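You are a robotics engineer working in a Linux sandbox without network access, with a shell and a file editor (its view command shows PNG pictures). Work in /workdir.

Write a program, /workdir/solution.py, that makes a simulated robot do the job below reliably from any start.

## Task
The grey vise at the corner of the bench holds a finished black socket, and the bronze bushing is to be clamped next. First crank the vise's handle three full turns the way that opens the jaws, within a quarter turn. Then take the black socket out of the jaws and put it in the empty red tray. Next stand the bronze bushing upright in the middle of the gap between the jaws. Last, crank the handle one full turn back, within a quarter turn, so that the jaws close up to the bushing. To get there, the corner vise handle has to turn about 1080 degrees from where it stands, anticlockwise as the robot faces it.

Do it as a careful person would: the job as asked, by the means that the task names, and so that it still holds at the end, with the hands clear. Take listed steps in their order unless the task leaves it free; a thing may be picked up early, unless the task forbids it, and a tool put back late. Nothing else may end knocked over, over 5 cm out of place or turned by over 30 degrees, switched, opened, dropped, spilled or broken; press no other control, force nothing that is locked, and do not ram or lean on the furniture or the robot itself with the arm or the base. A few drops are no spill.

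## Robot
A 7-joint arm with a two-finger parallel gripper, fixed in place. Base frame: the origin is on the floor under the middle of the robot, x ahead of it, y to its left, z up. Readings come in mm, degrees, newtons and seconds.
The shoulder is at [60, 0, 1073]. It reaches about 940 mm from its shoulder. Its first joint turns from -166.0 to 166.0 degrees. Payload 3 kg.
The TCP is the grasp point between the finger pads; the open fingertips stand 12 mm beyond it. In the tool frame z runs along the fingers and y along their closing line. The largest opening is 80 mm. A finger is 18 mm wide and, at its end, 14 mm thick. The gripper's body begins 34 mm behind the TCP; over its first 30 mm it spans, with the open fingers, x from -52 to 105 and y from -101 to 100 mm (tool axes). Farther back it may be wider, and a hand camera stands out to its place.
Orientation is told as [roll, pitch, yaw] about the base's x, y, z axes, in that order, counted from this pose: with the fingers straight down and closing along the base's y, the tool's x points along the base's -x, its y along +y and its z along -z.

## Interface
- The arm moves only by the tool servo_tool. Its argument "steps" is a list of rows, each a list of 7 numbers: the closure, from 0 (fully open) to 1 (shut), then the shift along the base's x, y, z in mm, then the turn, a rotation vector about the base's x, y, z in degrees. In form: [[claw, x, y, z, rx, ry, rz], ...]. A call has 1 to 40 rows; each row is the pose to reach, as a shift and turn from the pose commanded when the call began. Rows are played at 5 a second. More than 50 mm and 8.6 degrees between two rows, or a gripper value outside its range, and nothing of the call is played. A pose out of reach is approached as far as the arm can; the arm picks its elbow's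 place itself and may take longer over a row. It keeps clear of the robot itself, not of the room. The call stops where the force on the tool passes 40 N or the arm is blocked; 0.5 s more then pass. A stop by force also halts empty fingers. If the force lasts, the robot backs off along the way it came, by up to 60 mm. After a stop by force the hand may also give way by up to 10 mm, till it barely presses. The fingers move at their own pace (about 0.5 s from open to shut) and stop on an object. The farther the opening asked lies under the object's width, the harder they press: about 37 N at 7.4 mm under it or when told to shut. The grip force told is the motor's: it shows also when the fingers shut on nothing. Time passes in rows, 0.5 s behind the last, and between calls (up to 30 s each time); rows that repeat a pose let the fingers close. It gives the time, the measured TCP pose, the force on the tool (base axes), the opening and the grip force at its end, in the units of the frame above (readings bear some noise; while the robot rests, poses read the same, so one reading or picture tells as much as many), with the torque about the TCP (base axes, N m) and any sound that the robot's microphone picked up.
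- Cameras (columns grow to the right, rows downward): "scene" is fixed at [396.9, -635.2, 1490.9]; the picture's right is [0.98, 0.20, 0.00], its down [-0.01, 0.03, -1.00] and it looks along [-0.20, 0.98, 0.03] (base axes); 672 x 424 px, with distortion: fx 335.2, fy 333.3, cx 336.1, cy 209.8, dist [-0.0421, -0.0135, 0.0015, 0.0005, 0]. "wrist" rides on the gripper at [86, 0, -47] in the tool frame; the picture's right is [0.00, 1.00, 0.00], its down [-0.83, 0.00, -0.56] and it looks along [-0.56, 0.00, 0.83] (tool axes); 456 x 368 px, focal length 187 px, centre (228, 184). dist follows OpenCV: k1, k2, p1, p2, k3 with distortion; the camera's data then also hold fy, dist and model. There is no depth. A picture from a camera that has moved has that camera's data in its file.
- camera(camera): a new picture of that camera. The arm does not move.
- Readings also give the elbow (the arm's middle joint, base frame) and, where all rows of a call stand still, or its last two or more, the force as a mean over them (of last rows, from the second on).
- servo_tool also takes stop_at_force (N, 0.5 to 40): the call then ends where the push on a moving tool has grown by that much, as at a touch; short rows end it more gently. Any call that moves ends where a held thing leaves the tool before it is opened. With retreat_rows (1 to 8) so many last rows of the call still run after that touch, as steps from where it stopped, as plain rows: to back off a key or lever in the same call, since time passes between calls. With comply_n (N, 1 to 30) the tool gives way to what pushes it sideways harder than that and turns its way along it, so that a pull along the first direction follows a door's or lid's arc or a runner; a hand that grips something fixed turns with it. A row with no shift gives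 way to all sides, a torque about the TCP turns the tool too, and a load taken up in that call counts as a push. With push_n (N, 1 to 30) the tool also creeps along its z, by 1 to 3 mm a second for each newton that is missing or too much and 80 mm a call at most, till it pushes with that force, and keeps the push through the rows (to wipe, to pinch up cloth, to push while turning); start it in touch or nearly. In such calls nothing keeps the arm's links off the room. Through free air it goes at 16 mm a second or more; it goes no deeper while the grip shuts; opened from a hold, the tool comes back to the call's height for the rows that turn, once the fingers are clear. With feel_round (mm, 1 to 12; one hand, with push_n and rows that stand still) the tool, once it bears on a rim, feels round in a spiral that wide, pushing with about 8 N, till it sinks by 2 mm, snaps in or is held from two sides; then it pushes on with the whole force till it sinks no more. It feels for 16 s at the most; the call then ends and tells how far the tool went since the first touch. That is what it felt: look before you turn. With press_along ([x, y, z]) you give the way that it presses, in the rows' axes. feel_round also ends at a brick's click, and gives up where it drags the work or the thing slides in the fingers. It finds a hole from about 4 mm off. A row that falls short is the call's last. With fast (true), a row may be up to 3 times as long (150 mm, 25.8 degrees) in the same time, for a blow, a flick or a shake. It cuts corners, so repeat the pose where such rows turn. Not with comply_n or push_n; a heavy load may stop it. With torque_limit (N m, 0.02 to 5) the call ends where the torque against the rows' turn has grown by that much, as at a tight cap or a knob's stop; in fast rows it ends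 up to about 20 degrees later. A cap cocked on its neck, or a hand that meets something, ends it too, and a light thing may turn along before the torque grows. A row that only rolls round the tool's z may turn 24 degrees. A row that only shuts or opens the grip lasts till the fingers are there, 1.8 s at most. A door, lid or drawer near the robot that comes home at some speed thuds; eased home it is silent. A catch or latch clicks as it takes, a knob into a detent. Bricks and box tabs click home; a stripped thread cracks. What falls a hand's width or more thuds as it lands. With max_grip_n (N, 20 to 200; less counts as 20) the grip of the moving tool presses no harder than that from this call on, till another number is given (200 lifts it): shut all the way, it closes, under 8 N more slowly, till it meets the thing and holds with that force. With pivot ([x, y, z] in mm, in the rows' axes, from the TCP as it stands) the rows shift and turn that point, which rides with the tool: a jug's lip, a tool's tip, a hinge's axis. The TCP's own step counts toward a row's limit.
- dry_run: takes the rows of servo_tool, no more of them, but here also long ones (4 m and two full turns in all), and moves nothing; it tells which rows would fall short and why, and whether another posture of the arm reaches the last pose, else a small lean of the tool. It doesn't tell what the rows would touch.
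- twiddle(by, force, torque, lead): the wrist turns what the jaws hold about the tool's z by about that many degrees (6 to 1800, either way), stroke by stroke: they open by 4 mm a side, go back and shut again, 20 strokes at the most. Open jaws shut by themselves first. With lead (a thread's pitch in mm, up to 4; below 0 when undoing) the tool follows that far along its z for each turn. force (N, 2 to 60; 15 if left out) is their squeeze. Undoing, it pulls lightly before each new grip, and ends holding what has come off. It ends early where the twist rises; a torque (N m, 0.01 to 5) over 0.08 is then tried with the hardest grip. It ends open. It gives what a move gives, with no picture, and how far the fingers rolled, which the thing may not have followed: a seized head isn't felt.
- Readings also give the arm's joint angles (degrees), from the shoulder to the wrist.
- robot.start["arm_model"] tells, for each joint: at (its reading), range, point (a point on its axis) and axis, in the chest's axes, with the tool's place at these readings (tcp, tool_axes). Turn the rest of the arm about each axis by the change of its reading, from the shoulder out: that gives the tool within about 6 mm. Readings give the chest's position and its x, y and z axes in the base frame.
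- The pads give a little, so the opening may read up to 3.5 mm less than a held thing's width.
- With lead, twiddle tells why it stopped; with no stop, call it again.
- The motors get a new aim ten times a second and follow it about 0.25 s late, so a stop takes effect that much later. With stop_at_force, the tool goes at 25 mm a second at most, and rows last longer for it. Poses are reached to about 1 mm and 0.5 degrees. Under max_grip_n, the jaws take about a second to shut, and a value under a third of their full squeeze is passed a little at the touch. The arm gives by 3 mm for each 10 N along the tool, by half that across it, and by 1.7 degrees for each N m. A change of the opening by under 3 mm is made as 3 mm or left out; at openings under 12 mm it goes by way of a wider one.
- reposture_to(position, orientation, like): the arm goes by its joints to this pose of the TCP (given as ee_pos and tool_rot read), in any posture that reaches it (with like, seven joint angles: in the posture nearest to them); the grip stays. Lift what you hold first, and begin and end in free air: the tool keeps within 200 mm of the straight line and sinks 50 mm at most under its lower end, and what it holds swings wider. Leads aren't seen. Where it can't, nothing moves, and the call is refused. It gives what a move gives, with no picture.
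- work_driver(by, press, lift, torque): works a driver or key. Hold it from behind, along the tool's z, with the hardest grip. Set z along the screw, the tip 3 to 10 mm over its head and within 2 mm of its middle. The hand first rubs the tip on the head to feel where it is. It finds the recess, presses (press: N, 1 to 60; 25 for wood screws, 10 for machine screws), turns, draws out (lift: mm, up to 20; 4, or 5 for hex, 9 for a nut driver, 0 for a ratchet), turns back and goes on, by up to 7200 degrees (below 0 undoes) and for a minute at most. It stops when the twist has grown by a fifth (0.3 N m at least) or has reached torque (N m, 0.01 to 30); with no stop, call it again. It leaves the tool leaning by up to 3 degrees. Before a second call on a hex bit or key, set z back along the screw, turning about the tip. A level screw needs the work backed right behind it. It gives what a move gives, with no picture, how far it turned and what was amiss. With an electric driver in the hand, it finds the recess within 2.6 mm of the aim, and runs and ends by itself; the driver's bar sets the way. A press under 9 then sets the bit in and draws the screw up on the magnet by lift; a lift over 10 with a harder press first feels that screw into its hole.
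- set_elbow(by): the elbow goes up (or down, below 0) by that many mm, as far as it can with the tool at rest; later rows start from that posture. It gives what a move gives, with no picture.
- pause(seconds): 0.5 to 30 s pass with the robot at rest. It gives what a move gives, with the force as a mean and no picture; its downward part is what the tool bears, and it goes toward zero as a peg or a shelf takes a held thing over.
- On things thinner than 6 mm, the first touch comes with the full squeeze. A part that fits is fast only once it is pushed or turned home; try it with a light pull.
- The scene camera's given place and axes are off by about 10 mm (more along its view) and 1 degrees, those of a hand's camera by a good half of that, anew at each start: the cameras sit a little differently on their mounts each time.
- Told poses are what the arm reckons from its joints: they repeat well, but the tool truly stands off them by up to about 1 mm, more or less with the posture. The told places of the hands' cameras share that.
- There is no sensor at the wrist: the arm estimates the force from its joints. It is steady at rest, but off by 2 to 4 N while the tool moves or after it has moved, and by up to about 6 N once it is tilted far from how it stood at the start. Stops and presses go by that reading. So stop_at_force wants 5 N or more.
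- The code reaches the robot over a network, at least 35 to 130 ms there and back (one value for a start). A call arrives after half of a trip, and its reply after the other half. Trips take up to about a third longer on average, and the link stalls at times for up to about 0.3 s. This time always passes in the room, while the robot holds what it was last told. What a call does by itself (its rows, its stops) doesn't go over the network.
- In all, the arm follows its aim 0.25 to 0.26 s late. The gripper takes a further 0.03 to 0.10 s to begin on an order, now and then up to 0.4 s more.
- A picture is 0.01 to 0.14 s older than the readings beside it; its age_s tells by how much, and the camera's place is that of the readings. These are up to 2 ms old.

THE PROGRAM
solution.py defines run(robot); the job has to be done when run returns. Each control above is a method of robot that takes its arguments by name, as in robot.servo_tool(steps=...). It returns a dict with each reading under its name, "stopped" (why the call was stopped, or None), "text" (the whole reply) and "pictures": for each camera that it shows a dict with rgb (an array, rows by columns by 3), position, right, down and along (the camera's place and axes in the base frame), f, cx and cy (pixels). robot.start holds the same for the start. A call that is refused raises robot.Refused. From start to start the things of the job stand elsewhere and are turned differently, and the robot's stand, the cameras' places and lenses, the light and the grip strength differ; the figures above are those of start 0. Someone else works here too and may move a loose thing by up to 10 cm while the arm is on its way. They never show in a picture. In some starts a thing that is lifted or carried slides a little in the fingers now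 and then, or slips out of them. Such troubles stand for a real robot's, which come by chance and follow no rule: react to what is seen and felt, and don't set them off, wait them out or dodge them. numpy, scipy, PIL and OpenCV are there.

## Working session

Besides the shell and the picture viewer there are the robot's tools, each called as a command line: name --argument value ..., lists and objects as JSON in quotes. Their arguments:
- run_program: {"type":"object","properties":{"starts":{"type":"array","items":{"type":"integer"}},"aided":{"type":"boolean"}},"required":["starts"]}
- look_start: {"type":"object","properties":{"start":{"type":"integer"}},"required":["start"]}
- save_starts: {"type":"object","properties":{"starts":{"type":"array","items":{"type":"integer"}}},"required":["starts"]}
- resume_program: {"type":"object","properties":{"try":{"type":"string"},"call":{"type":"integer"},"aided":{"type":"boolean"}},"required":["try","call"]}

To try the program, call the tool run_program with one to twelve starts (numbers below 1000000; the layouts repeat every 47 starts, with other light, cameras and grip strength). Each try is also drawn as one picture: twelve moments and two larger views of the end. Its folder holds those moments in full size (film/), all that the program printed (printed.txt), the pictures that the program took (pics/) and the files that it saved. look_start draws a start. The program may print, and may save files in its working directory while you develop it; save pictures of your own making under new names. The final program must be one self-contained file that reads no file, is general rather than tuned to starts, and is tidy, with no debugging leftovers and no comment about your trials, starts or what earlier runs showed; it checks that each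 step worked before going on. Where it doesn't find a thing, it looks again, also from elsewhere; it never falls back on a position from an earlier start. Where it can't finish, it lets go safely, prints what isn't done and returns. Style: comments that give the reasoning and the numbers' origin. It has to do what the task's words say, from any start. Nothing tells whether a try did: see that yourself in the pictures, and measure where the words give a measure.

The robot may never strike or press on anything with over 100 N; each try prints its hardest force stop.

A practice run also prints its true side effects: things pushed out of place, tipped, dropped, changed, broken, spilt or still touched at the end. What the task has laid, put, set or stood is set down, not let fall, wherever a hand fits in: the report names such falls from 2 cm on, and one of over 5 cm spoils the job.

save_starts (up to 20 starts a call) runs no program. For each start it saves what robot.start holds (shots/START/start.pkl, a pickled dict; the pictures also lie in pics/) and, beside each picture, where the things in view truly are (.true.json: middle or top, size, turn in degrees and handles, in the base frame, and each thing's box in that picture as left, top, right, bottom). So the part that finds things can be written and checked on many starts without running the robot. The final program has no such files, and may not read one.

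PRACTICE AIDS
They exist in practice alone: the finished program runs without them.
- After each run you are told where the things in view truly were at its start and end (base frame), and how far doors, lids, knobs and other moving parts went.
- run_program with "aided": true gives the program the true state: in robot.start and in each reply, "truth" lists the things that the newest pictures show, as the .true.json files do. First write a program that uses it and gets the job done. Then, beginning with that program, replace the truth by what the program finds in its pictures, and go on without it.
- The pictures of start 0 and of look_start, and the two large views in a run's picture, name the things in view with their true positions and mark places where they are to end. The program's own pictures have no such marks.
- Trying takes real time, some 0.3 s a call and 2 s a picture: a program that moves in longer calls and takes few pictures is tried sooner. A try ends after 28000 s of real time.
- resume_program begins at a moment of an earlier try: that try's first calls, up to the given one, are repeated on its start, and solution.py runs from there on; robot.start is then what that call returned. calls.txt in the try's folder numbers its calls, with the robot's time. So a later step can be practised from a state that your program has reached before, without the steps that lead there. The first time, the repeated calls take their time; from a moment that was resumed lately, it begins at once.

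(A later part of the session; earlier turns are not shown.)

```bash
cd /workdir/dev/parts; cat 60_arm.py 70_job.py 85_debug.py
```

```text
# ---------------------------------------------------------------- the arm

CAMERA = np.array([86.0, 0.0, -47.0])  # in the tool frame


class Arm:
    """The robot's controls, in terms of poses (TCP, tool axes) in the base frame."""

    def __init__(self, robot):
        self.robot, self.reading = robot, robot.start
        self.closure = 0.0
        self.mount = np.zeros(6)

    @property
    def tcp(self):
        return np.array(self.reading["ee_pos"], float)

    @property
    def tool(self):
        return Rotation.from_euler("xyz", self.reading["tool_rot"], degrees=True).as_matrix() @ FINGERS_DOWN

    @property
    def pose(self):
        return self.tcp, self.tool

    @property
    def opening(self):
        return self.reading["grip_width"]

    def play(self, poses, **options):
        """Run through the poses and say whether the hand got to the last one.

        Rows count from the measured pose, so that small errors do not add up from call to call.
        """
        poses = list(poses) + [poses[-1]]  # a repeated row lets the arm settle
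        for first in range(0, len(poses), 40):
            tcp, tool = self.pose
            rows = [[float(value) for value in (self.closure, *(to - tcp), *turn_between(tool, axes))]
                    for to, axes in poses[first:first + 40]]
            self.reading = self.robot.servo_tool(steps=rows, **options)
            to, axes = poses[first:first + 40][-1]
            TRACE(self, to, options)
            if (self.reading["stopped"] or np.linalg.norm(self.tcp - to) > 6.0
                    or np.linalg.norm(turn_between(self.tool, axes)) > 2.5):
                return False
        return True

    def move(self, tcp, tool=None, step=40.0, **options):
        end = (np.array(tcp, float), self.tool if tool is None else tool)
        return self.play(between(self.pose, end, step, self.reading["joint angles"][6]), **options)

    def set_opening(self, opening, **options):
        """Open or close the fingers where the hand stands, and give the opening they come to."""
        self.closure = 1.0 - min(opening, FULL_OPENING) / FULL_OPENING
        self.reading = self.robot.servo_tool(steps=[[self.closure] + [0.0] * 6] * 4, **options)
        return self.opening

    def reposture(self, tcp, tool, like):
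        """Go to a pose by the joints, in the posture nearest to `like`."""
        with warnings.catch_warnings():  # a level tool is in gimbal lock; any of its angle triples will do
            warnings.simplefilter("ignore")
            angles = Rotation.from_matrix(tool @ FINGERS_DOWN).as_euler("xyz", degrees=True)
        try:
            self.reading = self.robot.reposture_to(position=tcp.tolist(), orientation=angles.tolist(),
                                                   like=[float(angle) for angle in like])
        except self.robot.Refused:
            return False
        TRACE(self, tcp, 'reposture')
        return np.linalg.norm(self.tcp - tcp) < 10.0

    def look(self):
        picture = self.robot.camera(camera="wrist")["pictures"]["wrist"]
        return KEEP(View(picture, self.tcp, self.tool, self.opening, self.mount))


# ---------------------------------------------------------------- the job

CLEAR_HEIGHT = 350.0  # above the bench: at this height the hand passes over all that stands on it
TOUCH = 8.0  # N; the force reading wanders by up to 4 N while the arm moves
FORK = 2 * KNOB_RADIUS + 4.0  # opening that drives the knob without clamping it
FORK_OPEN = 46.0  # opening at which the fingers swing round the knob without touching
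ROLL_LOW = 45.0  # crank strokes keep the hand's roll from here to 180 more, the middle of joint 7's range
HOVER = 20.0  # a carried tube's foot clears by this much: it may slide down in the fingers


class Lost(Exception):
    """The carried thing has left the fingers."""


class Job:
    def __init__(self, robot):
        self.arm = Arm(robot)
        self.vise = self.tray = None
        self.tubes = {}  # name: the tube where it was last seen standing or lying
        self.held = None  # the carried tube, in the tool frame
        self.knob = 0.0  # the crank's angle, counted on through whole turns

    # ---- moving about

    def room(self, without=None):
        """All that the hand has to keep clear of."""
        vise = self.vise
        bodies = vise.bodies() + (self.tray.bodies() if self.tray else [])
        bodies += [tube.corners() for name, tube in self.tubes.items() if name != without]
        bodies += [part.corners() for part in vise.crank_parts(self.knob)]
        bodies.append(vise.world(block((BENCH_FRONT, 500), (-700, BENCH_LEFT), (-20, 0)).corners))
        return Shape([Solid(corners) for corners in bodies])

    def go(self, tcp, tool=None, step=40.0, **options):
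        """A straight move that has to arrive."""
        for _ in range(2):
            arrived = self.arm.move(tcp, tool, step, **options)
            self.check_hold()
            if arrived:
                return
            if self.arm.reading["stopped"]:
                break
        raise Trouble(f"the hand did not get where it was sent ({self.arm.reading['stopped'] or 'out of reach'})")

    def travel(self, tcp, tool):
        """Go to a pose round what stands in the way; slower with something in the fingers."""
        hand = hand_shape(self.arm.opening, None if self.held is None else self.held.corners())
        for pose in plan_route(self.arm.pose, (tcp, tool), hand, self.room()):
            self.go(*pose, step=40.0 if self.held is None else 22.0)

    def look_from(self, eye, heading=0.0, tilt=35.0, roll=180.0):
        """A picture from a place in the vise's frame; by default the camera looks straight down."""
        tool = tool_axes(self.vise.yaw + heading, tilt, roll)
        tcp = within_reach(self.vise.world(eye) - tool @ CAMERA, tool)
        self.face(tool)
        self.travel(tcp, tool)
        return self.arm.look()

    def face(self, tool):
        """Bring the camera to the side of the hand that these axes have it on, well above the vise."""
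        if self.arm.tool[:, 0] @ tool[:, 0] < 0:
            tcp = self.arm.tcp
            tcp[2] = max(tcp[2], self.vise.origin[2] + JAW_TOP + 90.0)
            upright = tool_axes(bearing(-np.cross(UP, self.arm.tool[:, 1])), 0.0)
            self.go(within_reach(tcp, upright))
            self.go(self.arm.tcp, tool)

    # ---- finding the vise

    def swing_to(self, heading):
        """Carry the camera round the robot, looking down and a little outward, and take a picture."""
        start = outward(self.arm.tcp)
        for angle in np.linspace(start, heading, int(abs(heading - start) / 30) + 2)[1:]:
            tcp = turn(UP, angle) @ (600.0 * X) + (SHOULDER[0], 0.0, BENCH_HEIGHT + CLEAR_HEIGHT)
            self.go(tcp, tool_axes(angle, 50.0, 180.0))
        return self.arm.look()

    def confirm_vise(self, guess):
        """Look straight down on a likely vise, and keep it if nearly all of its edges are there."""
        tool = tool_axes(outward(guess.origin), 35.0, 180.0)
        eye = np.array([*guess.world((-35, 0, 0))[:2], BENCH_HEIGHT + CLEAR_HEIGHT + 70.0])
        self.swing_to(outward(guess.origin)) if abs(outward(guess.origin) - outward(self.arm.tcp)) > 40 else None
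        self.go(within_reach(eye - tool @ CAMERA, tool), tool)
        view = self.arm.look()
        vise, share = spot_vise(view, guess.gap)
        LOG('confirm', share)
        return (vise, view) if share > 0.75 else None

    def search_vise(self):
        """Sweep the reach of the arm: the front first, from where the hand is, then the sides."""
        here = float(np.clip(15.0 * round(outward(self.arm.tcp) / 15.0), -75.0, 75.0))
        side = 1.0 if here >= 0 else -1.0
        headings = side * np.concatenate([np.arange(abs(here), 76.0, 15.0), np.arange(abs(here) - 15.0, -136.0, -15.0),
                                          np.arange(90.0, 136.0, 15.0)])
        doubtful = []
        for heading in headings:
            guess, share = spot_vise(self.swing_to(heading), 2 * SOCKET.radius + 3.0)  # the jaws hold the socket
            LOG('sweep', heading, share)
            found = share > 0.7 and self.confirm_vise(guess)
            if found:
                return found
            if 0.3 < share <= 0.7:
                doubtful.append((share, guess))
        for _, guess in sorted(doubtful, key=lambda pair: -pair[0])[:6]:
            found = self.confirm_vise(guess)
            if found:
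                return found
        raise Trouble("no vise was seen")

    def survey(self):
        """Find the vise, then fit it and the camera's mount from views all round it."""
        self.arm.set_opening(FULL_OPENING)
        start = self.arm.tcp
        self.go((*start[:2], max(start[2], BENCH_HEIGHT + CLEAR_HEIGHT)))
        self.go(self.arm.tcp, tool_axes(outward(start), 10.0, 180.0))
        self.vise, first = self.search_vise()
        views = [first] + [self.look_from(*place) for place in (
            ((20, -190, 380),), ((-65, -30, 330),), ((-165, 60, 350), 0, 45),
            ((-225, 0, 310), 0, 5, 0), ((-285, -130, 250), 35, 10, 0), ((-285, 130, 260), -35, 10, 0))]
        self.vise, share = calibrate(views, self.vise)
        self.knob, knob_share = find_knob(views[-3:], self.vise)
        LOG('vise', self.vise, share, self.arm.mount, self.knob, knob_share)
        if share < 0.6 or knob_share < 0.4:
            raise Trouble("the vise and its crank could not be measured")

    # ---- cranking

    def change_posture(self, tool, like):
        """Flip the wrist, high above the crank, where the detour that this takes meets nothing."""
        for height, back in ((0, 0), (40, 30), (0, -40), (80, 0)):
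            tcp = self.vise.world((-290.0 - back, 0.0, CLEAR_HEIGHT + height))
            self.go(tcp)
            if self.arm.reposture(tcp, tool, like):
                return
        raise Trouble("the arm found no way to change its posture")

    def read_crank(self):
        """From in front of the crank, correct its counted angle by what the camera sees."""
        pose = self.vise.crank_point(0.0, KNOB_OFFSET + 95.0, 0.0), tool_axes(self.vise.yaw, 90.0, 180.0)
        self.go(*pose)
        views = [self.arm.look()]
        self.go(pose[0] + 60.0 * UP)
        views.append(self.arm.look())
        angle, share = find_knob(views, self.vise)
        LOG('knob', self.knob, angle, share)
        if share < 0.4:
            raise Trouble("the crank's knob was not seen")
        self.set_knob(self.knob + wrap(angle - self.knob))

    def set_knob(self, angle):
        self.vise = replace(self.vise, gap=self.vise.gap + LEAD * (angle - self.knob) / 360.0)
        self.knob = angle

    def knob_pose(self, angle, roll, back=0.0):
        """The hand round the knob at a crank angle; the spindle moves out as the jaws open."""
        offset = KNOB_OFFSET + 5.0 + back + LEAD * (angle - self.knob) / 360.0
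        return self.vise.crank_point(angle, offset), tool_axes(self.vise.yaw, 90.0, roll)

    def feel_knob(self):
        """A light pinch tells whether the knob is between the fingers."""
        return abs(self.arm.set_opening(0.0, max_grip_n=20) - 2 * KNOB_RADIUS) < 4.0

    def wind(self, goal):
        """Take the knob between the fingers and walk it round to the goal. Says whether all went well.

        The knob does not spin on its bar, so the hand turns with the crank and pushes with the flat
        of a pad, loosely, so that nothing binds. Every half turn it opens and rolls back.
        """
        arm, way = self.arm, np.sign(goal - self.knob)
        roll = ROLL_LOW + (-self.knob - ROLL_LOW) % 180.0
        arm.set_opening(FORK_OPEN)
        self.go(*self.knob_pose(self.knob, roll, 55.0))
        good = arm.move(*self.knob_pose(self.knob, roll), step=5.0, stop_at_force=15.0) and self.feel_knob()
        while good and abs(goal - self.knob) > 0.5:
            room = roll - ROLL_LOW if way > 0 else ROLL_LOW + 180.0 - roll
            if room < 0.5:
                arm.set_opening(FORK_OPEN)
                good = arm.play([self.knob_pose(self.knob, roll + way * k) for k in np.arange(18.0, 181.0, 18.0)])
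                roll += way * 180.0
                continue
            stroke = min(room, abs(goal - self.knob))
            arm.set_opening(FORK)
            steps = way * np.linspace(0.0, stroke, int(stroke / 7.5) + 2)[1:]
            good = arm.play([self.knob_pose(self.knob + step, roll - step) for step in steps]) and self.feel_knob()
            _, y, z = self.vise.local(arm.tcp) - (0.0, 0.0, SPINDLE_HEIGHT)
            reached = np.degrees(np.arctan2(-y, -z)) - self.knob
            turned = way * stroke if good else way * stroke / 2 + wrap(reached - way * stroke / 2)
            self.set_knob(self.knob + turned)
            roll -= turned
        arm.set_opening(FORK_OPEN)
        self.go(arm.tcp - 55.0 * self.vise.axes[:, 0])
        return good

    def crank_to(self, goal):
        """Turn the crank to a counted angle, and check it by the knob and by the gap of the jaws."""
        for _ in range(3):
            # A level hand needs the wrist flipped, with the elbow to the side that the vise faces away from.
            heading = outward(self.vise.world((-200, 0, 0)))
            side = 1.0 if wrap(heading - self.vise.yaw) > 0 else -1.0
            self.change_posture(tool_axes(self.vise.yaw, 90.0, 180.0),
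                                (heading + 35 * side, -25, -20 * side, 145, -135 * side, 40, -20 * side))
            self.read_crank()
            for _ in range(3):
                self.wind(goal)
                self.read_crank()
                if abs(goal - self.knob) < 12.0:
                    break
            self.change_posture(tool_axes(self.vise.yaw, 35.0, 180.0), (heading, -25, 0, 130, 0, 45, -160))
            views = [self.look_from((-self.vise.gap / 2 - 20, 0, 340)), self.look_from((20, -120, 380))]
            seen, share = measure_gap(views, self.vise)
            LOG('gap', self.vise.gap, seen.gap, share, self.knob)
            if share < 0.5:
                raise Trouble("the jaws could not be measured")
            # The knob gives the angle within a turn; the gap tells whether a whole turn was miscounted.
            self.set_knob(self.knob + 360.0 * round((seen.gap - self.vise.gap) / LEAD))
            if abs(goal - self.knob) < 30.0:
                return views
        raise Trouble(f"the crank stands {self.knob - goal:.0f} degrees from its goal")

    # ---- finding the loose things

    def in_gap(self, step=2.0):
        return spots(self.vise, (-self.vise.gap + 18, -18), (-40, 40), SLIDE_TOP, step)

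    def on_bench(self, step=3.0):
        grid = spots(self.vise, (BENCH_FRONT, 330), (-520, BENCH_LEFT), 0.0, step)
        base = np.linalg.norm(self.vise.local(grid)[:, :2] - (70, 0), axis=1)
        return grid[base > 95.0]

    def locate_tray(self):
        """Look for the tray beside the vise, then farther off, and measure it from straight above."""
        for eye in ((60, -290, 420), (100, -480, 450), (250, -250, 450), (100, 150, 450)):
            view = self.look_from(eye)
            tray = find_tray(view, self.vise)
            if tray and np.linalg.norm((tray.origin - view.eye())[:2]) > 90.0:
                tray = find_tray(self.look_from(self.vise.local(tray.origin) + 400.0 * UP), self.vise)
            if tray:
                self.tray = tray
                LOG('tray', tray)
                return view
        raise Trouble("the red tray was not seen")

    def locate(self, tube, views=()):
        """Find a tube: in the views at hand, else from one place after another over the bench."""
        self.tubes.pop(tube.name, None)
        hides = self.vise.hider()
        eyes = ((-30, 0, 350), (30, -180, 380), (60, -340, 400), (200, -160, 400), (60, 110, 380))
        for view in itertools.chain(views, (self.look_from(eye) for eye in eyes)):
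            for feet in (self.in_gap(), self.on_bench()):
                found = find_standing([view], tube, feet, hides)
                if found:
                    self.tubes[tube.name] = found
                    LOG('located', found.name, found.centre, self.vise.local(found.foot))
                    return found
        raise Trouble(f"the {tube.name} was not seen")

    # ---- picking up and setting down

    def check_hold(self):
        """Raise Lost if the carried thing is gone. The pads give by up to 3.5 mm."""
        if self.held and self.arm.opening < 2 * self.held.radius - 9.0:
            self.held = None
            raise Lost

    def carried(self):
        return self.held.at(self.arm.tcp + self.arm.tool @ self.held.centre, self.arm.tool @ self.held.axis)

    def note_held(self, tube):
        self.held = tube.at((tube.centre - self.arm.tcp) @ self.arm.tool, tube.axis @ self.arm.tool)

    def look_at_held(self):
        """Measure how the carried tube sits in the fingers now. Says whether it was seen."""
        view = self.arm.look()
        found = find_held(view, self.carried(), self.vise.hider())
        LOG('held', self.held.centre, self.held.axis, found and ((found.centre - self.arm.tcp) @ self.arm.tool, found.axis @ self.arm.tool))
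        if found:
            self.note_held(found)
        return view, found is not None

    def depth_in_gap(self, tube, tilt, opening):
        """How far below a tube's top the TCP may be while the tube stands between the jaws."""
        hand, room, tool = hand_shape(opening), self.room(), tool_axes(self.vise.yaw, tilt)
        for depth in np.arange(18.0, 7.9, -1.0):
            if clearance(hand, (tube.top - depth * UP, tool), room) >= 3.0:
                return depth
        return None

    def gap_grips(self, tube):
        """(tilt, depth) of the grips that fit between the jaws and can lift the tube clear of them."""
        for tilt in np.arange(10.0, 31.0, 2.5):
            lifted = np.array([*tube.top[:2], self.vise.origin[2] + JAW_TOP + HOVER + tube.length - 8.0])
            if spare_reach(lifted, tool_axes(self.vise.yaw, tilt)) >= 0:
                depth = self.depth_in_gap(tube, tilt, 2 * tube.radius + 20.0)
                if depth:
                    yield tilt, depth

    def open_grip(self, tube, grips):
        """The best hand pose for a tube standing in the open, out of (tilt, depth) pairs, or None.

        The hand is 200 mm wide, so beside the vise it has to come in at an angle.
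        """
        hand, room, best = hand_shape(FULL_OPENING), self.room(without=tube.name), (-np.inf, None)
        for tilt, depth in grips:
            for turned in np.arange(-90.0, 91.0, 7.5):
                tcp, tool = tube.top - depth * UP, tool_axes(outward(tube.top) + turned, tilt)
                if spare_reach(tcp + 30.0 * UP, tool) >= 0:
                    above = within_reach(tcp + (depth + 45.0) * UP, tool)
                    free = min(clearance(hand, (point, tool), room) for point in (tcp, tcp + 30.0 * UP, above))
                    merit = min(free, 18.0) + 0.5 * depth - 0.03 * abs(turned)
                    if free >= 5.0 and merit > best[0]:
                        best = merit, (tcp, tool)
        return best[1]

    def pick(self, tube, pose):
        """Grip a standing tube. Someone may have moved it, so look again on the way in."""
        arm, (tcp, tool) = self.arm, pose
        self.face(tool)
        arm.set_opening(2 * tube.radius + 24.0)
        above = within_reach(np.array([*tcp[:2], tube.top[2] + 45.0]), tool)
        self.travel(above, tool)
        around = spots(Frame(tube.foot, 0.0), (-8, 8), (-8, 8), 0.0, 2.0)
        seen = find_standing([arm.look()], tube, around, self.vise.hider())
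        LOG('pick', tube.centre, seen and seen.centre)
        if seen is None or np.linalg.norm(seen.centre - tube.centre) > 6.0:
            return False
        if np.linalg.norm(seen.centre - tube.centre) > 3.0:  # less is within the error of this slanting view
            tcp, tube = tcp + seen.centre - tube.centre, seen
        self.go(np.array([*tcp[:2], tube.top[2] + 17.0]), tool)
        if arm.move(tcp, tool, step=3.0, stop_at_force=TOUCH + 2):
            if abs(arm.set_opening(0.0, max_grip_n=200) - 2 * tube.radius) < 4.0:
                del self.tubes[tube.name]
                self.note_held(tube)
                return True
        arm.set_opening(FULL_OPENING)
        self.back_off()
        return False

    def back_off(self):
        """Straight up till the fingers are free of the work, then on as far as the arm reaches."""
        tcp, tool = self.arm.pose
        self.go(within_reach(tcp + 30.0 * UP, tool), tool, step=15.0)
        self.go(within_reach(tcp + 70.0 * UP, tool), tool)

    def pose_for(self, target, heading):
        """The hand pose that puts the carried tube where target is, the fingers leaning towards heading."""
        tool = tool_axes(heading, 20.0)
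        swing, _ = Rotation.align_vectors([target.axis], [tool @ self.held.axis])
        tool = swing.as_matrix() @ tool
        return target.centre - tool @ self.held.centre, tool

    def set_down(self, pose, early):
        """Lower the carried tube on to its seat and let go there.

        A touch more than `early` mm above the seat means that something is in the way: then
        the hand keeps hold, and the answer is False.
        """
        arm, (tcp, tool) = self.arm, pose
        if arm.move(tcp + 6.0 * UP, tool, step=5.0, stop_at_force=TOUCH + 2):
            arm.move(tcp - 12.0 * UP, tool, step=1.2, stop_at_force=TOUCH)
        self.check_hold()
        LOG('set down', arm.tcp - tcp, arm.reading['stopped'], arm.reading['force'])
        if arm.tcp[2] - tcp[2] > early or not arm.reading["stopped"]:
            return False
        tube, self.held = self.carried(), None
        arm.set_opening(2 * tube.radius + 20.0)
        self.back_off()
        arm.set_opening(FULL_OPENING)
        self.tubes[tube.name] = tube
        return True

    # ---- the socket

    def tray_seat(self, held_pose):
        """The hand pose for the place in the tray that is nearest to its middle and within reach."""
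        hand, room = hand_shape(2 * SOCKET.radius + 20.0), self.room(without=SOCKET.name)
        x, y = TRAY_HALF - SOCKET.radius - 17.0  # the wall is 5 mm thick
        feet = spots(self.tray, (-x, x), (-y, y), TRAY_FLOOR, 10.0)
        for foot in sorted(feet, key=lambda foot: np.linalg.norm(foot - self.tray.origin)):
            for turned in (0.0, 25.0, -25.0, 50.0):
                tcp, tool = held_pose(SOCKET.at(foot + SOCKET.length / 2 * UP), outward(foot) + turned)
                if spare_reach(tcp + (TRAY_RIM + HOVER) * UP, tool) >= 0 and clearance(hand, (tcp, tool), room) >= 8.0:
                    return tcp, tool
        return None

    def socket_grip(self, socket):
        """The most upright grip that also reaches the middle of the tray, else the one that reaches farthest."""
        if socket.foot[2] - self.vise.origin[2] < SLIDE_TOP / 2:
            return self.open_grip(socket, [(25.0, 16.0), (35.0, 12.0)])
        pose = None
        for tilt, depth in self.gap_grips(socket):
            pose = socket.top - depth * UP, tool_axes(self.vise.yaw, tilt)
            if spare_reach(self.tray.world((0, 0, 140)), tool_axes(outward(self.tray.origin), tilt)) > 0:
                break
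        return pose

    def carry_to_tray(self):
        """Take the held socket to the tray, which is looked at again once the hand is over it."""
        self.lift()
        for _ in range(4):
            seat = self.tray_seat(self.pose_for)
            if seat is None:
                raise Trouble("the tray is out of reach")
            self.travel(within_reach(seat[0] + 110.0 * UP, seat[1]), seat[1])
            view, _ = self.look_at_held()
            before, self.tray = self.tray, find_tray(view, self.vise, [self.carried().corners()]) or self.tray
            LOG('tray again', before, self.tray)
            if np.linalg.norm(before.origin - self.tray.origin) > 15.0:
                continue
            self.travel(seat[0] + (TRAY_RIM + HOVER) * UP, seat[1])
            if self.set_down(seat, early=25.0):
                return
            self.back_off()
        raise Trouble("the socket could not be set down in the tray")

    def lift(self):
        """Straight up: out of the jaws, or off the bench."""
        foot = self.carried().foot[2] - self.vise.origin[2]
        rise = JAW_TOP + HOVER - foot if foot > SLIDE_TOP / 2 else 30.0
        self.go(self.arm.tcp + rise * UP, step=12.0)

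    def socket_in_tray(self):
        view = self.locate_tray()
        x, y = TRAY_HALF - SOCKET.radius
        found = find_standing([view], SOCKET, spots(self.tray, (-x, x), (-y, y), TRAY_FLOOR, 2.0), self.vise.hider())
        LOG('in tray', found and self.tray.local(found.foot))
        if found:
            self.tubes[SOCKET.name] = found
        return view if found else None

    def unload_socket(self, views):
        for _ in range(5):
            view = self.socket_in_tray()
            if view:
                return
            self.locate(BUSHING, views[::-1])
            socket = self.locate(SOCKET, views)
            pose, views = self.socket_grip(socket), []
            if pose is None:
                raise Trouble("there is no way to grip the socket")
            try:
                if self.pick(socket, pose):
                    self.carry_to_tray()
            except Lost:
                print("The socket slipped out of the fingers; looking for it.")
                self.arm.set_opening(FULL_OPENING)
                self.back_off()
        raise Trouble("the socket is not in the tray")

    # ---- the bushing

    def bushing_seat(self):
        return BUSHING.at(self.vise.world((-self.vise.gap / 2, 0.0, SLIDE_TOP + BUSHING.length / 2)))

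    def carry_to_jaws(self):
        """Hang the held bushing over the gap, measure how it sits in the fingers, and lower it in."""
        seat, rise = self.bushing_seat(), (JAW_TOP - SLIDE_TOP + HOVER) * UP
        self.lift()
        self.look_at_held()
        for _ in range(4):
            tcp, tool = self.pose_for(seat, self.vise.yaw)
            self.travel(within_reach(tcp + rise, tool), tool)
            self.look_at_held()
            tcp, tool = self.pose_for(seat, self.vise.yaw)
            self.go(tcp + rise - 10.0 * UP, tool)
            if self.set_down((tcp, tool), early=6.0):
                return
            self.lift()
        raise Trouble("the bushing does not go into the gap")

    def load_bushing(self):
        for _ in range(5):
            seat = self.bushing_seat()
            last = self.tubes.get(BUSHING.name, seat)
            bushing = self.locate(BUSHING, [self.look_from((*self.vise.local(last.centre)[:2], 340))])
            x, y, z = (bushing.centre - seat.centre) @ self.vise.axes
            if abs(x) < 3.0 and abs(y) < 5.0 and abs(z) < 5.0:
                return
            if abs(z) < 5.0:
                pose = next(((bushing.top - depth * UP, tool_axes(self.vise.yaw, tilt))
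                             for tilt, depth in self.gap_grips(bushing)), None)
            else:
                pose = self.open_grip(bushing, list(self.gap_grips(seat)))
            if pose is None:
                raise Trouble("there is no way to grip the bushing")
            try:
                if self.pick(bushing, pose):
                    self.carry_to_jaws()
            except Lost:
                print("The bushing slipped out of the fingers; looking for it.")
                self.arm.set_opening(FULL_OPENING)
                self.back_off()
        raise Trouble("the bushing does not stand in the gap")


def run(robot):
    job = Job(robot)
    try:
        job.survey()
        start = job.knob
        views = job.crank_to(start + 3 * 360.0)
        job.unload_socket(views)
        job.load_bushing()
        views = job.crank_to(start + 2 * 360.0)
        job.locate(BUSHING, views)
        print("Done.")
    except Trouble as trouble:
        print("Not done:", trouble)
    finally:
        FINISH()

import pickle as _pk
np.set_printoptions(suppress=True, precision=2, linewidth=200)
_L = []; _V = []
def LOG(*a): _L.append(' '.join(str(x) for x in a))
def TRACE(arm, to, options):
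    r = arm.reading
    extra = [l for l in r['text'].split('\n') if ':' not in l[:16] and not l.startswith('joints allow') or 'sound' in l or 'reach' in l]
    _L.append(f"    t{r['t']} p{r['ee_pos']} e{np.linalg.norm(arm.tcp-to):.1f} F{r['force']} w{r['grip_width']} g{r['grip_force']} q{np.round(r['joint angles']).astype(int).tolist()} {options or ''} {r['stopped'] or ''} {extra or ''}")
def KEEP(view):
    _V.append(dict(rgb=np.round(view.rgb).astype(np.uint8), position=view.told_eye, axes=view.told_axes, tcp=view.tcp, tool=view.tool, mount=view.mount, opening=view.opening)); _L.append(f'    view {len(_V)-1}')
    return view
def FINISH():
    open('log.txt', 'w').write('\n'.join(_L) + '\n'); _pk.dump(_V, open('views.pkl', 'wb'))
```

run_program --starts '[1]'

```text
start 1: the program ran to its end; ended at 321 s after 164 calls; force stops 0; side effects: none; picture: runs/010_start1/film.png
truly, at the start (base frame, mm): corner vise handle middle [624.0, -312.0, 962.0], turned to 2790.0 degrees (shut 0.0, open 5760.0); impact socket middle [711.0, -400.0, 1035.0], turned -45.0 degrees; scrap tray top [580.0, -693.0, 904.0], turned 45.0 degrees; bronze bushing middle [645.0, -539.0, 935.0], turned -44.0 degrees; corner vise jaws top [713.0, -401.0, 1000.0], turned -45.0 degrees; corner vise jaw middle [694.0, -382.0, 999.0], slid to 46.5 (shut 0.0, open 96.0)
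truly, at the end (base frame, mm): corner vise handle middle [615.0, -304.0, 962.0], turned to 3511.3 degrees (shut 0.0, open 5760.0); impact socket middle [574.0, -685.0, 941.0], turned -53.0 degrees; scrap tray top [580.0, -693.0, 904.0], turned 45.0 degrees; bronze bushing middle [709.0, -397.0, 1033.0], turned -105.0 degrees; corner vise jaws top [713.0, -401.0, 1000.0], turned -45.0 degrees; corner vise jaw middle [685.0, -374.0, 999.0], slid to 58.5 (shut 0.0, open 96.0); scrap tray middle [580.0, -693.0, 925.0], turned 45.0 degrees; combination wrench middle [888.0, -642.0, 904.0], turned -119.0 degrees; screwdriver middle [795.0, -719.0, 914.0], turned 66.0 degrees; chrome socket middle [882.0, -749.0, 935.0], turned -157.0 degrees
truly, parts that move: corner vise handle turns from 0 (shut) to 5760 (open) degrees: 2790 at the start, 2790 to 3870.7 on the way, 3511.3 at the end; corner vise jaw slides from 0 (shut) to 96 (open) mm: 46.5 at the start, 46.5 to 64.5 on the way, 58.5 at the end
Done.
```

View /workdir/runs/010_start1/film.png

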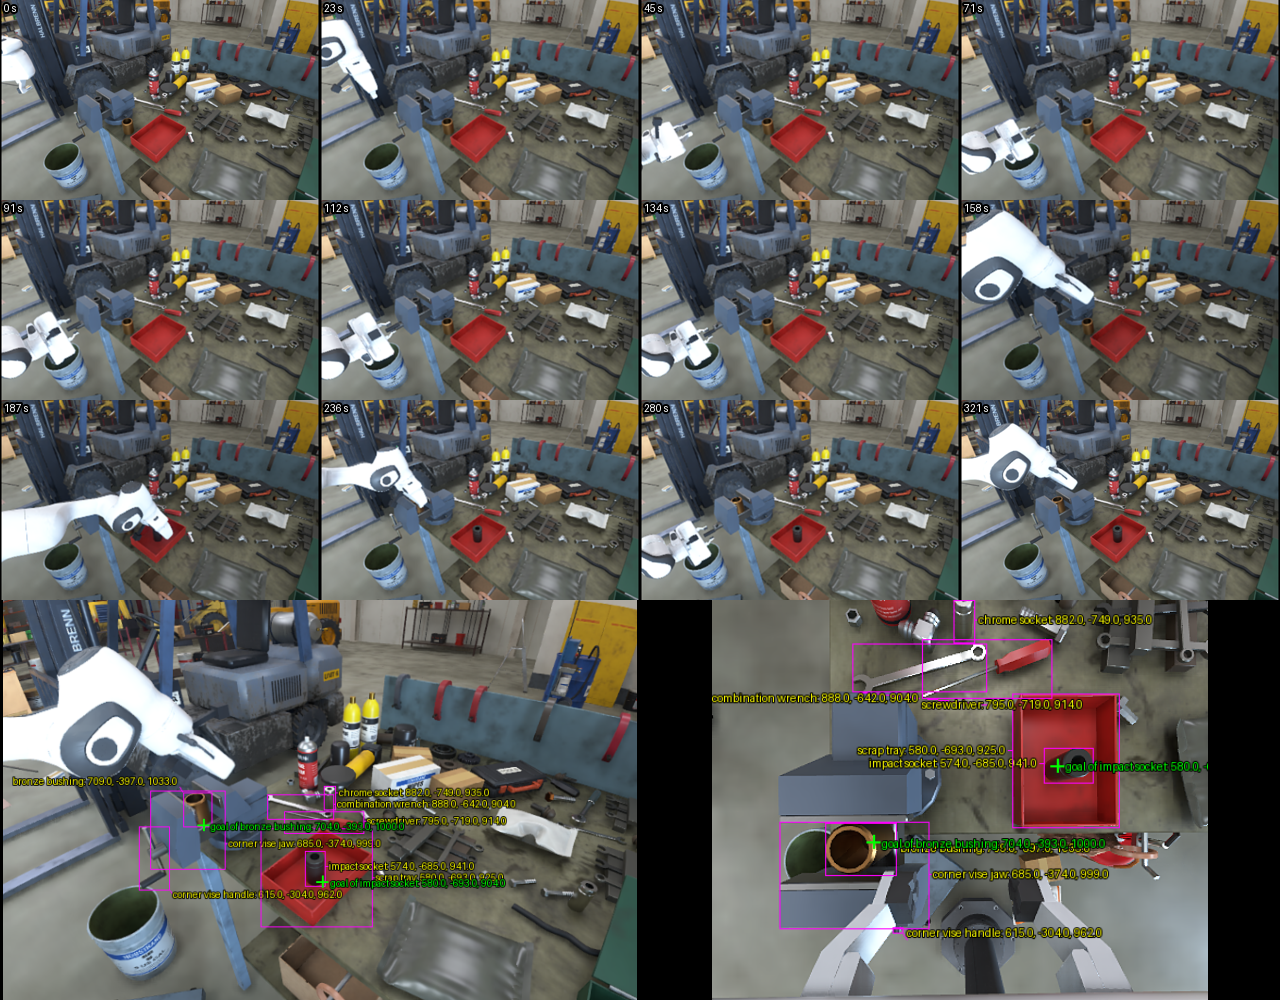

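```bash
cd /workdir/runs/010_start1; grep -v '^    ' log.txt | cut -c1-330; wc log.txt; ls
```

```text
sweep -30.0 0.9230769230769231
confirm 0.967032967032967
vise Vise(origin=array([ 728.29, -418.52,  899.73]), yaw=np.float64(-44.95585660255076), gap=np.float64(46.34086318770604)) 0.9012797074954296 [-1.48 -2.26 -4.25 -0.43  0.14  0.59] 0.13344044373059205 0.7575757575757576
knob 0.13344044373059205 -0.1517226941773515 0.6704545454545454
knob 1080.1334404437307 -0.0510889618525141 0.6477272727272727
gap 64.337787697613 63.65120292864112 0.9541984732824428 1079.9489110381476
tray Tray(origin=array([ 578.72, -692.64,  899.73]), yaw=np.float64(135.0))
in tray None
located bushing [ 642.68 -539.79  934.61] [  25.1  -146.3    -0.12]
located socket [ 697.93 -388.43 1035.37] [-42.75  -0.16  98.14]
pick [ 697.93 -388.43 1035.37] [ 696.99 -386.71 1035.66]
held [11.16  0.07 26.36] [-0.38  0.   -0.92] (array([12.89, -0.16, 24.01]), array([-0.31,  0.  , -0.95]))
tray again Tray(origin=array([ 578.72, -692.64,  899.73]), yaw=np.float64(135.0)) Tray(origin=array([ 583.98, -698.39,  899.73]), yaw=np.float64(135.0))
set down [0.18 0.34 0.34] stopped in row 10: the force on the tool changed by as much as was asked; the commanded pose now lies on the row's line, as far along as the tool got [0.1, -0.6, -2.2]
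tray Tray(origin=array([ 579.89, -693.78,  899.73]), yaw=np.float64(135.0))
in tray [10.38 -1.59  4.  ]
located bushing [ 642.71 -542.67  934.72] [  27.15 -148.32   -0.02]
pick [ 642.71 -542.67  934.72] [ 642.51 -539.07  934.32]
held [ 3.6   0.12 16.29] [-0.22  0.   -0.98] (array([-0.92,  0.29, 16.56]), array([-0.22,  0.01, -0.97]))
held [-0.92  0.29 16.56] [-0.22  0.01 -0.97] (array([-0.75,  0.  , 15.42]), array([-0.2 ,  0.01, -0.98]))
set down [0.15 0.22 2.  ] stopped in row 9: the force on the tool changed by as much as was asked; the commanded pose now lies on the row's line, as far along as the tool got [0.2, 0.9, -3.1]
located bushing [ 703.74 -393.5  1032.29] [-35.06   0.36  97.56]
knob 1079.9489110381476 -0.014810879191401227 0.6818181818181818
knob 720.1334404437306 0.8632481333294493 0.6818181818181818
gap 58.35302664919937 57.70053323542363 0.9637681159420289 720.8632481333294
located bushing [ 707.29 -399.06 1032.65] [-28.62  -1.07  97.91]
  147  2039 13095 log.txt
calls.txt
film
film.png
log.txt
pics
printed.txt
solution.py
views.pkl
```

run_program --starts '[0,2,4,5,7,8,11,13,16,32,34,44]'

```text
start 0: the program ran to its end; ended at 5 s after 4 calls; force stops 0; side effects: none; picture: runs/011_start0/film.png
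truly, at the start (base frame, mm): corner vise handle middle [313.0, 623.0, 962.0], turned to 2790.0 degrees (shut 0.0, open 5760.0); impact socket middle [400.0, 711.0, 1035.0], turned 45.0 degrees; scrap tray top [693.0, 580.0, 904.0], turned 135.0 degrees; bronze bushing middle [554.0, 641.0, 935.0], turned 0.0 degrees
truly, at the end (base frame, mm): corner vise handle middle [313.0, 623.0, 962.0], turned to 2790.0 degrees (shut 0.0, open 5760.0); scrap tray top [693.0, 580.0, 904.0], turned 135.0 degrees; bronze bushing middle [554.0, 641.0, 935.0], turned 0.0 degrees
truly, parts that move: corner vise handle turns from 0 (shut) to 5760 (open) degrees: 2790 at the start, 2790 to 2790 on the way, 2790 at the end
Not done: the hand did not get where it was sent (out of reach)

start 2: the program ran to its end; ended at 426 s after 222 calls; force stops 0; side effects: none; picture: runs/011_start2/film.png
truly, at the start (base frame, mm): corner vise handle middle [712.0, 170.0, 962.0], turned to 2790.0 degrees (shut 0.0, open 5760.0); impact socket middle [835.0, 170.0, 1035.0], turned 0.0 degrees; scrap tray top [891.0, -174.0, 904.0], turned 11.0 degrees; bronze bushing middle [880.0, 0.0, 935.0], turned 0.0 degrees
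truly, at the end (base frame, mm): corner vise handle middle [700.0, 170.0, 962.0], turned to 3510.1 degrees (shut 0.0, open 5760.0); impact socket middle [890.0, -167.0, 941.0], turned -11.0 degrees; scrap tray top [891.0, -174.0, 904.0], turned 11.0 degrees; bronze bushing middle [834.0, 170.0, 1033.0], turned -52.0 degrees; corner vise jaw middle [799.0, 170.0, 999.0], slid to 58.5 (shut 0.0, open 96.0); scrap tray middle [891.0, -174.0, 925.0], turned 11.0 degrees; combination wrench middle [1132.0, 123.0, 904.0], turned -74.0 degrees; screwdriver middle [1121.0, 4.0, 914.0], turned 111.0 degrees; chrome socket middle [1203.0, 43.0, 935.0], turned -112.0 degrees
truly, parts that move: corner vise handle turns from 0 (shut) to 5760 (open) degrees: 2790 at the start, 2790 to 3870 on the way, 3510.1 at the end; corner vise jaw slides from 0 (shut) to 96 (open) mm: 46.5 at the start, 46.5 to 64.5 on the way, 58.5 at the end
Done.

start 4: the program ran to its end; ended at 328 s after 164 calls; force stops 0; side effects: none; picture: runs/011_start4/film.png
truly, at the start (base frame, mm): corner vise handle middle [312.0, 623.0, 962.0], turned to 2790.0 degrees (shut 0.0, open 5760.0); impact socket middle [400.0, 711.0, 1035.0], turned 45.0 degrees; scrap tray top [700.0, 506.0, 904.0], turned -125.0 degrees; bronze bushing middle [541.0, 641.0, 935.0], turned -49.0 degrees
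truly, at the end (base frame, mm): corner vise handle middle [304.0, 615.0, 962.0], turned to 3509.7 degrees (shut 0.0, open 5760.0); impact socket middle [702.0, 507.0, 941.0], turned 38.0 degrees; scrap tray top [700.0, 506.0, 904.0], turned -124.0 degrees; bronze bushing middle [398.0, 709.0, 1033.0], turned -102.0 degrees; corner vise jaw middle [374.0, 685.0, 999.0], slid to 58.5 (shut 0.0, open 96.0); scrap tray middle [700.0, 506.0, 925.0], turned -124.0 degrees; combination wrench middle [642.0, 887.0, 904.0], turned -29.0 degrees; screwdriver middle [719.0, 795.0, 914.0], turned 156.0 degrees; chrome socket middle [750.0, 881.0, 935.0], turned -67.0 degrees
truly, parts that move: corner vise handle turns from 0 (shut) to 5760 (open) degrees: 2790 at the start, 2789.4 to 3869.8 on the way, 3509.7 at the end; corner vise jaw slides from 0 (shut) to 96 (open) mm: 46.5 at the start, 46.5 to 64.5 on the way, 58.5 at the end
Done.

start 5: the program ran to its end; ended at 5 s after 4 calls; force stops 0; side effects: none; picture: runs/011_start5/film.png
truly, at the start (base frame, mm): corner vise handle middle [313.0, 623.0, 962.0], turned to 2790.0 degrees (shut 0.0, open 5760.0); impact socket middle [404.0, 709.0, 1035.0], turned -159.0 degrees; scrap tray top [693.0, 580.0, 904.0], turned 135.0 degrees; bronze bushing middle [552.0, 622.0, 935.0], turned 45.0 degrees; corner vise jaws top [402.0, 713.0, 1000.0], turned 45.0 degrees
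truly, at the end (base frame, mm): corner vise handle middle [313.0, 623.0, 962.0], turned to 2790.0 degrees (shut 0.0, open 5760.0); impact socket middle [404.0, 709.0, 1035.0], turned -159.0 degrees; scrap tray top [693.0, 580.0, 904.0], turned 135.0 degrees; bronze bushing middle [552.0, 622.0, 935.0], turned 45.0 degrees; corner vise jaws top [402.0, 713.0, 1000.0], turned 45.0 degrees
truly, parts that move: corner vise handle turns from 0 (shut) to 5760 (open) degrees: 2790 at the start, 2790 to 2790 on the way, 2790 at the end
Not done: the hand did not get where it was sent (out of reach)

start 7: the program ran to its end; ended at 69 s after 51 calls; force stops 0; side effects: none; picture: runs/011_start7/film.png
truly, at the start (base frame, mm): corner vise handle middle [712.0, 220.0, 962.0], turned to 2790.0 degrees (shut 0.0, open 5760.0); impact socket middle [835.0, 220.0, 1035.0], turned 0.0 degrees; scrap tray top [926.0, -71.0, 904.0], turned 91.0 degrees; bronze bushing middle [891.0, 57.0, 935.0], turned -87.0 degrees
truly, at the end (base frame, mm): corner vise handle middle [712.0, 220.0, 962.0], turned to 2790.0 degrees (shut 0.0, open 5760.0); impact socket middle [835.0, 220.0, 1035.0], turned 0.0 degrees; scrap tray top [926.0, -71.0, 904.0], turned 91.0 degrees; bronze bushing middle [891.0, 57.0, 935.0], turned -87.0 degrees
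truly, parts that move: corner vise handle turns from 0 (shut) to 5760 (open) degrees: 2790 at the start, 2790 to 2790 on the way, 2790 at the end; corner vise jaw slides from 0 (shut) to 96 (open) mm: 46.5 at the start, 46.5 to 46.5 on the way, 46.5 at the end
Not done: the hand did not get where it was sent (out of reach)

start 8: the program ran to its end; ended at 161 s after 78 calls; force stops 0; side effects: none; picture: runs/011_start8/film.png
truly, at the start (base frame, mm): corner vise handle middle [348.0, 659.0, 962.0], turned to 2790.0 degrees (shut 0.0, open 5760.0); impact socket middle [435.0, 746.0, 1035.0], turned 45.0 degrees; scrap tray top [741.0, 530.0, 904.0], turned 36.0 degrees; bronze bushing middle [587.0, 676.0, 935.0], turned 51.0 degrees; corner vise jaw middle [418.0, 729.0, 999.0], slid to 46.5 (shut 0.0, open 96.0)
truly, at the end (base frame, mm): corner vise handle middle [335.0, 646.0, 962.0], turned to 3869.4 degrees (shut 0.0, open 5760.0); impact socket middle [423.0, 733.0, 1035.0], turned 45.0 degrees; scrap tray top [741.0, 530.0, 904.0], turned 36.0 degrees; bronze bushing middle [587.0, 676.0, 935.0], turned 51.0 degrees; corner vise jaws top [437.0, 748.0, 1000.0], turned 45.0 degrees; scrap tray middle [741.0, 530.0, 925.0], turned 36.0 degrees; corner vise jaw middle [405.0, 716.0, 999.0], slid to 64.5 (shut 0.0, open 96.0); hex bolt middle [880.0, 597.0, 913.0], turned 99.0 degrees; screwdriver middle [755.0, 830.0, 914.0], turned 156.0 degrees
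truly, parts that move: corner vise handle turns from 0 (shut) to 5760 (open) degrees: 2790 at the start, 2790 to 3869.4 on the way, 3869.4 at the end; corner vise jaw slides from 0 (shut) to 96 (open) mm: 46.5 at the start, 46.5 to 64.5 on the way, 64.5 at the end
Not done: there is no way to grip the socket

start 11: the program ran to its end; ended at 70 s after 50 calls; force stops 0; side effects: none; picture: runs/011_start11/film.png
truly, at the start (base frame, mm): corner vise handle middle [313.0, 623.0, 962.0], turned to 2790.0 degrees (shut 0.0, open 5760.0); impact socket middle [409.0, 704.0, 1035.0], turned -131.0 degrees; scrap tray top [693.0, 580.0, 904.0], turned 135.0 degrees; bronze bushing middle [552.0, 622.0, 935.0], turned 45.0 degrees; corner vise jaws top [402.0, 713.0, 1000.0], turned 45.0 degrees
truly, at the end (base frame, mm): corner vise handle middle [313.0, 623.0, 962.0], turned to 2790.0 degrees (shut 0.0, open 5760.0); impact socket middle [409.0, 704.0, 1035.0], turned -131.0 degrees; scrap tray top [693.0, 580.0, 904.0], turned 135.0 degrees; bronze bushing middle [552.0, 622.0, 935.0], turned 45.0 degrees; corner vise jaws top [402.0, 713.0, 1000.0], turned 45.0 degrees
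truly, parts that move: corner vise handle turns from 0 (shut) to 5760 (open) degrees: 2790 at the start, 2790 to 2790 on the way, 2790 at the end; corner vise jaw slides from 0 (shut) to 96 (open) mm: 46.5 at the start, 46.5 to 46.5 on the way, 46.5 at the end
Not done: the hand did not get where it was sent (out of reach)

start 13: the program ran to its end; ended at 329 s after 164 calls; force stops 0; side effects: none; picture: runs/011_start13/film.png
truly, at the start (base frame, mm): corner vise handle middle [624.0, -312.0, 962.0], turned to 2790.0 degrees (shut 0.0, open 5760.0); impact socket middle [719.0, -392.0, 1035.0], turned 133.0 degrees; scrap tray top [580.0, -693.0, 904.0], turned 45.0 degrees; bronze bushing middle [622.0, -551.0, 935.0], turned -45.0 degrees; corner vise jaws top [713.0, -401.0, 1000.0], turned -45.0 degrees
truly, at the end (base frame, mm): corner vise handle middle [615.0, -304.0, 962.0], turned to 3510.5 degrees (shut 0.0, open 5760.0); impact socket middle [567.0, -678.0, 941.0], turned 125.0 degrees; scrap tray top [580.0, -693.0, 904.0], turned 45.0 degrees; bronze bushing middle [709.0, -397.0, 1033.0], turned -120.0 degrees; corner vise jaws top [713.0, -401.0, 1000.0], turned -45.0 degrees; corner vise jaw middle [685.0, -374.0, 999.0], slid to 58.5 (shut 0.0, open 96.0); scrap tray middle [580.0, -693.0, 925.0], turned 45.0 degrees; combination wrench middle [888.0, -642.0, 904.0], turned -119.0 degrees; screwdriver middle [795.0, -719.0, 914.0], turned 66.0 degrees; chrome socket middle [882.0, -749.0, 935.0], turned -157.0 degrees
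truly, parts that move: corner vise handle turns from 0 (shut) to 5760 (open) degrees: 2790 at the start, 2789.6 to 3869.5 on the way, 3510.5 at the end; corner vise jaw slides from 0 (shut) to 96 (open) mm: 46.5 at the start, 46.5 to 64.5 on the way, 58.5 at the end
Done.

start 16: the program ran to its end; ended at 164 s after 82 calls; force stops 0; side effects: none; picture: runs/011_start16/film.png
truly, at the start (base frame, mm): corner vise handle middle [348.0, 659.0, 962.0], turned to 2790.0 degrees (shut 0.0, open 5760.0); impact socket middle [435.0, 746.0, 1035.0], turned 45.0 degrees; scrap tray top [728.0, 615.0, 904.0], turned 135.0 degrees; bronze bushing middle [564.0, 667.0, 935.0], turned -25.0 degrees
truly, at the end (base frame, mm): corner vise handle middle [335.0, 646.0, 962.0], turned to 3870.3 degrees (shut 0.0, open 5760.0); impact socket middle [423.0, 733.0, 1035.0], turned 45.0 degrees; scrap tray top [728.0, 615.0, 904.0], turned 135.0 degrees; bronze bushing middle [564.0, 667.0, 935.0], turned -25.0 degrees; corner vise jaws top [437.0, 748.0, 1000.0], turned 45.0 degrees; scrap tray middle [728.0, 615.0, 925.0], turned 135.0 degrees; hex bolt middle [880.0, 597.0, 913.0], turned 99.0 degrees; corner vise jaw middle [405.0, 716.0, 999.0], slid to 64.5 (shut 0.0, open 96.0); screwdriver middle [755.0, 830.0, 914.0], turned 156.0 degrees
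truly, parts that move: corner vise handle turns from 0 (shut) to 5760 (open) degrees: 2790 at the start, 2790 to 3870.3 on the way, 3870.3 at the end; corner vise jaw slides from 0 (shut) to 96 (open) mm: 46.5 at the start, 46.5 to 64.5 on the way, 64.5 at the end
Not done: there is no way to grip the socket

start 32: the program ran to its end; ended at 71 s after 49 calls; force stops 0; side effects: none; picture: runs/011_start32/film.png
truly, at the start (base frame, mm): corner vise handle middle [712.0, 170.0, 962.0], turned to 2790.0 degrees (shut 0.0, open 5760.0); impact socket middle [839.0, 164.0, 1036.0], turned 19.0 degrees; scrap tray top [950.0, -130.0, 904.0], turned 90.0 degrees; bronze bushing middle [889.0, 23.0, 935.0], turned 153.0 degrees
truly, at the end (base frame, mm): corner vise handle middle [712.0, 170.0, 962.0], turned to 2790.0 degrees (shut 0.0, open 5760.0); impact socket middle [839.0, 164.0, 1036.0], turned 19.0 degrees; scrap tray top [950.0, -130.0, 904.0], turned 90.0 degrees; bronze bushing middle [889.0, 23.0, 935.0], turned 153.0 degrees
truly, parts that move: corner vise handle turns from 0 (shut) to 5760 (open) degrees: 2790 at the start, 2790 to 2790 on the way, 2790 at the end; corner vise jaw slides from 0 (shut) to 96 (open) mm: 46.5 at the start, 46.5 to 46.5 on the way, 46.5 at the end
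Not done: the hand did not get where it was sent (out of reach)

start 34: the program ran to its end; ended at 172 s after 82 calls; force stops 0; side effects: none; picture: runs/011_start34/film.png
truly, at the start (base frame, mm): corner vise handle middle [348.0, 659.0, 962.0], turned to 2790.0 degrees (shut 0.0, open 5760.0); impact socket middle [435.0, 746.0, 1035.0], turned 45.0 degrees; scrap tray top [728.0, 615.0, 904.0], turned 135.0 degrees; bronze bushing middle [593.0, 665.0, 935.0], turned -60.0 degrees
truly, at the end (base frame, mm): corner vise handle middle [335.0, 646.0, 962.0], turned to 3870.5 degrees (shut 0.0, open 5760.0); impact socket middle [422.0, 734.0, 1035.0], turned 45.0 degrees; scrap tray top [728.0, 615.0, 904.0], turned 135.0 degrees; bronze bushing middle [593.0, 665.0, 935.0], turned -60.0 degrees; corner vise jaws top [437.0, 748.0, 1000.0], turned 45.0 degrees; scrap tray middle [728.0, 615.0, 925.0], turned 135.0 degrees; corner vise jaw middle [405.0, 716.0, 999.0], slid to 64.5 (shut 0.0, open 96.0); hex bolt middle [880.0, 597.0, 913.0], turned 99.0 degrees; screwdriver middle [754.0, 830.0, 914.0], turned 156.0 degrees
truly, parts that move: corner vise handle turns from 0 (shut) to 5760 (open) degrees: 2790 at the start, 2789.7 to 3870.5 on the way, 3870.5 at the end; corner vise jaw slides from 0 (shut) to 96 (open) mm: 46.5 at the start, 46.5 to 64.5 on the way, 64.5 at the end
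Not done: there is no way to grip the socket

start 44: the program ran to its end; ended at 345 s after 175 calls; force stops 0; side effects: none; picture: runs/011_start44/film.png
truly, at the start (base frame, mm): corner vise handle middle [383.0, 623.0, 962.0], turned to 2790.0 degrees (shut 0.0, open 5760.0); impact socket middle [471.0, 711.0, 1035.0], turned 45.0 degrees; scrap tray top [764.0, 580.0, 904.0], turned 135.0 degrees; bronze bushing middle [617.0, 631.0, 935.0], turned -107.0 degrees
truly, at the end (base frame, mm): corner vise handle middle [375.0, 615.0, 962.0], turned to 3509.7 degrees (shut 0.0, open 5760.0); impact socket middle [720.0, 534.0, 941.0], turned 39.0 degrees; scrap tray top [764.0, 580.0, 904.0], turned 135.0 degrees; bronze bushing middle [468.0, 709.0, 1033.0], turned -157.0 degrees; corner vise jaw middle [445.0, 685.0, 999.0], slid to 58.5 (shut 0.0, open 96.0); scrap tray middle [764.0, 580.0, 925.0], turned 135.0 degrees; combination wrench middle [713.0, 887.0, 904.0], turned -29.0 degrees; screwdriver middle [790.0, 795.0, 914.0], turned 156.0 degrees; chrome socket middle [821.0, 881.0, 935.0], turned -67.0 degrees
truly, parts that move: corner vise handle turns from 0 (shut) to 5760 (open) degrees: 2790 at the start, 2789.7 to 3869.6 on the way, 3509.7 at the end; corner vise jaw slides from 0 (shut) to 96 (open) mm: 46.5 at the start, 46.5 to 64.5 on the way, 58.5 at the end
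Done.
```

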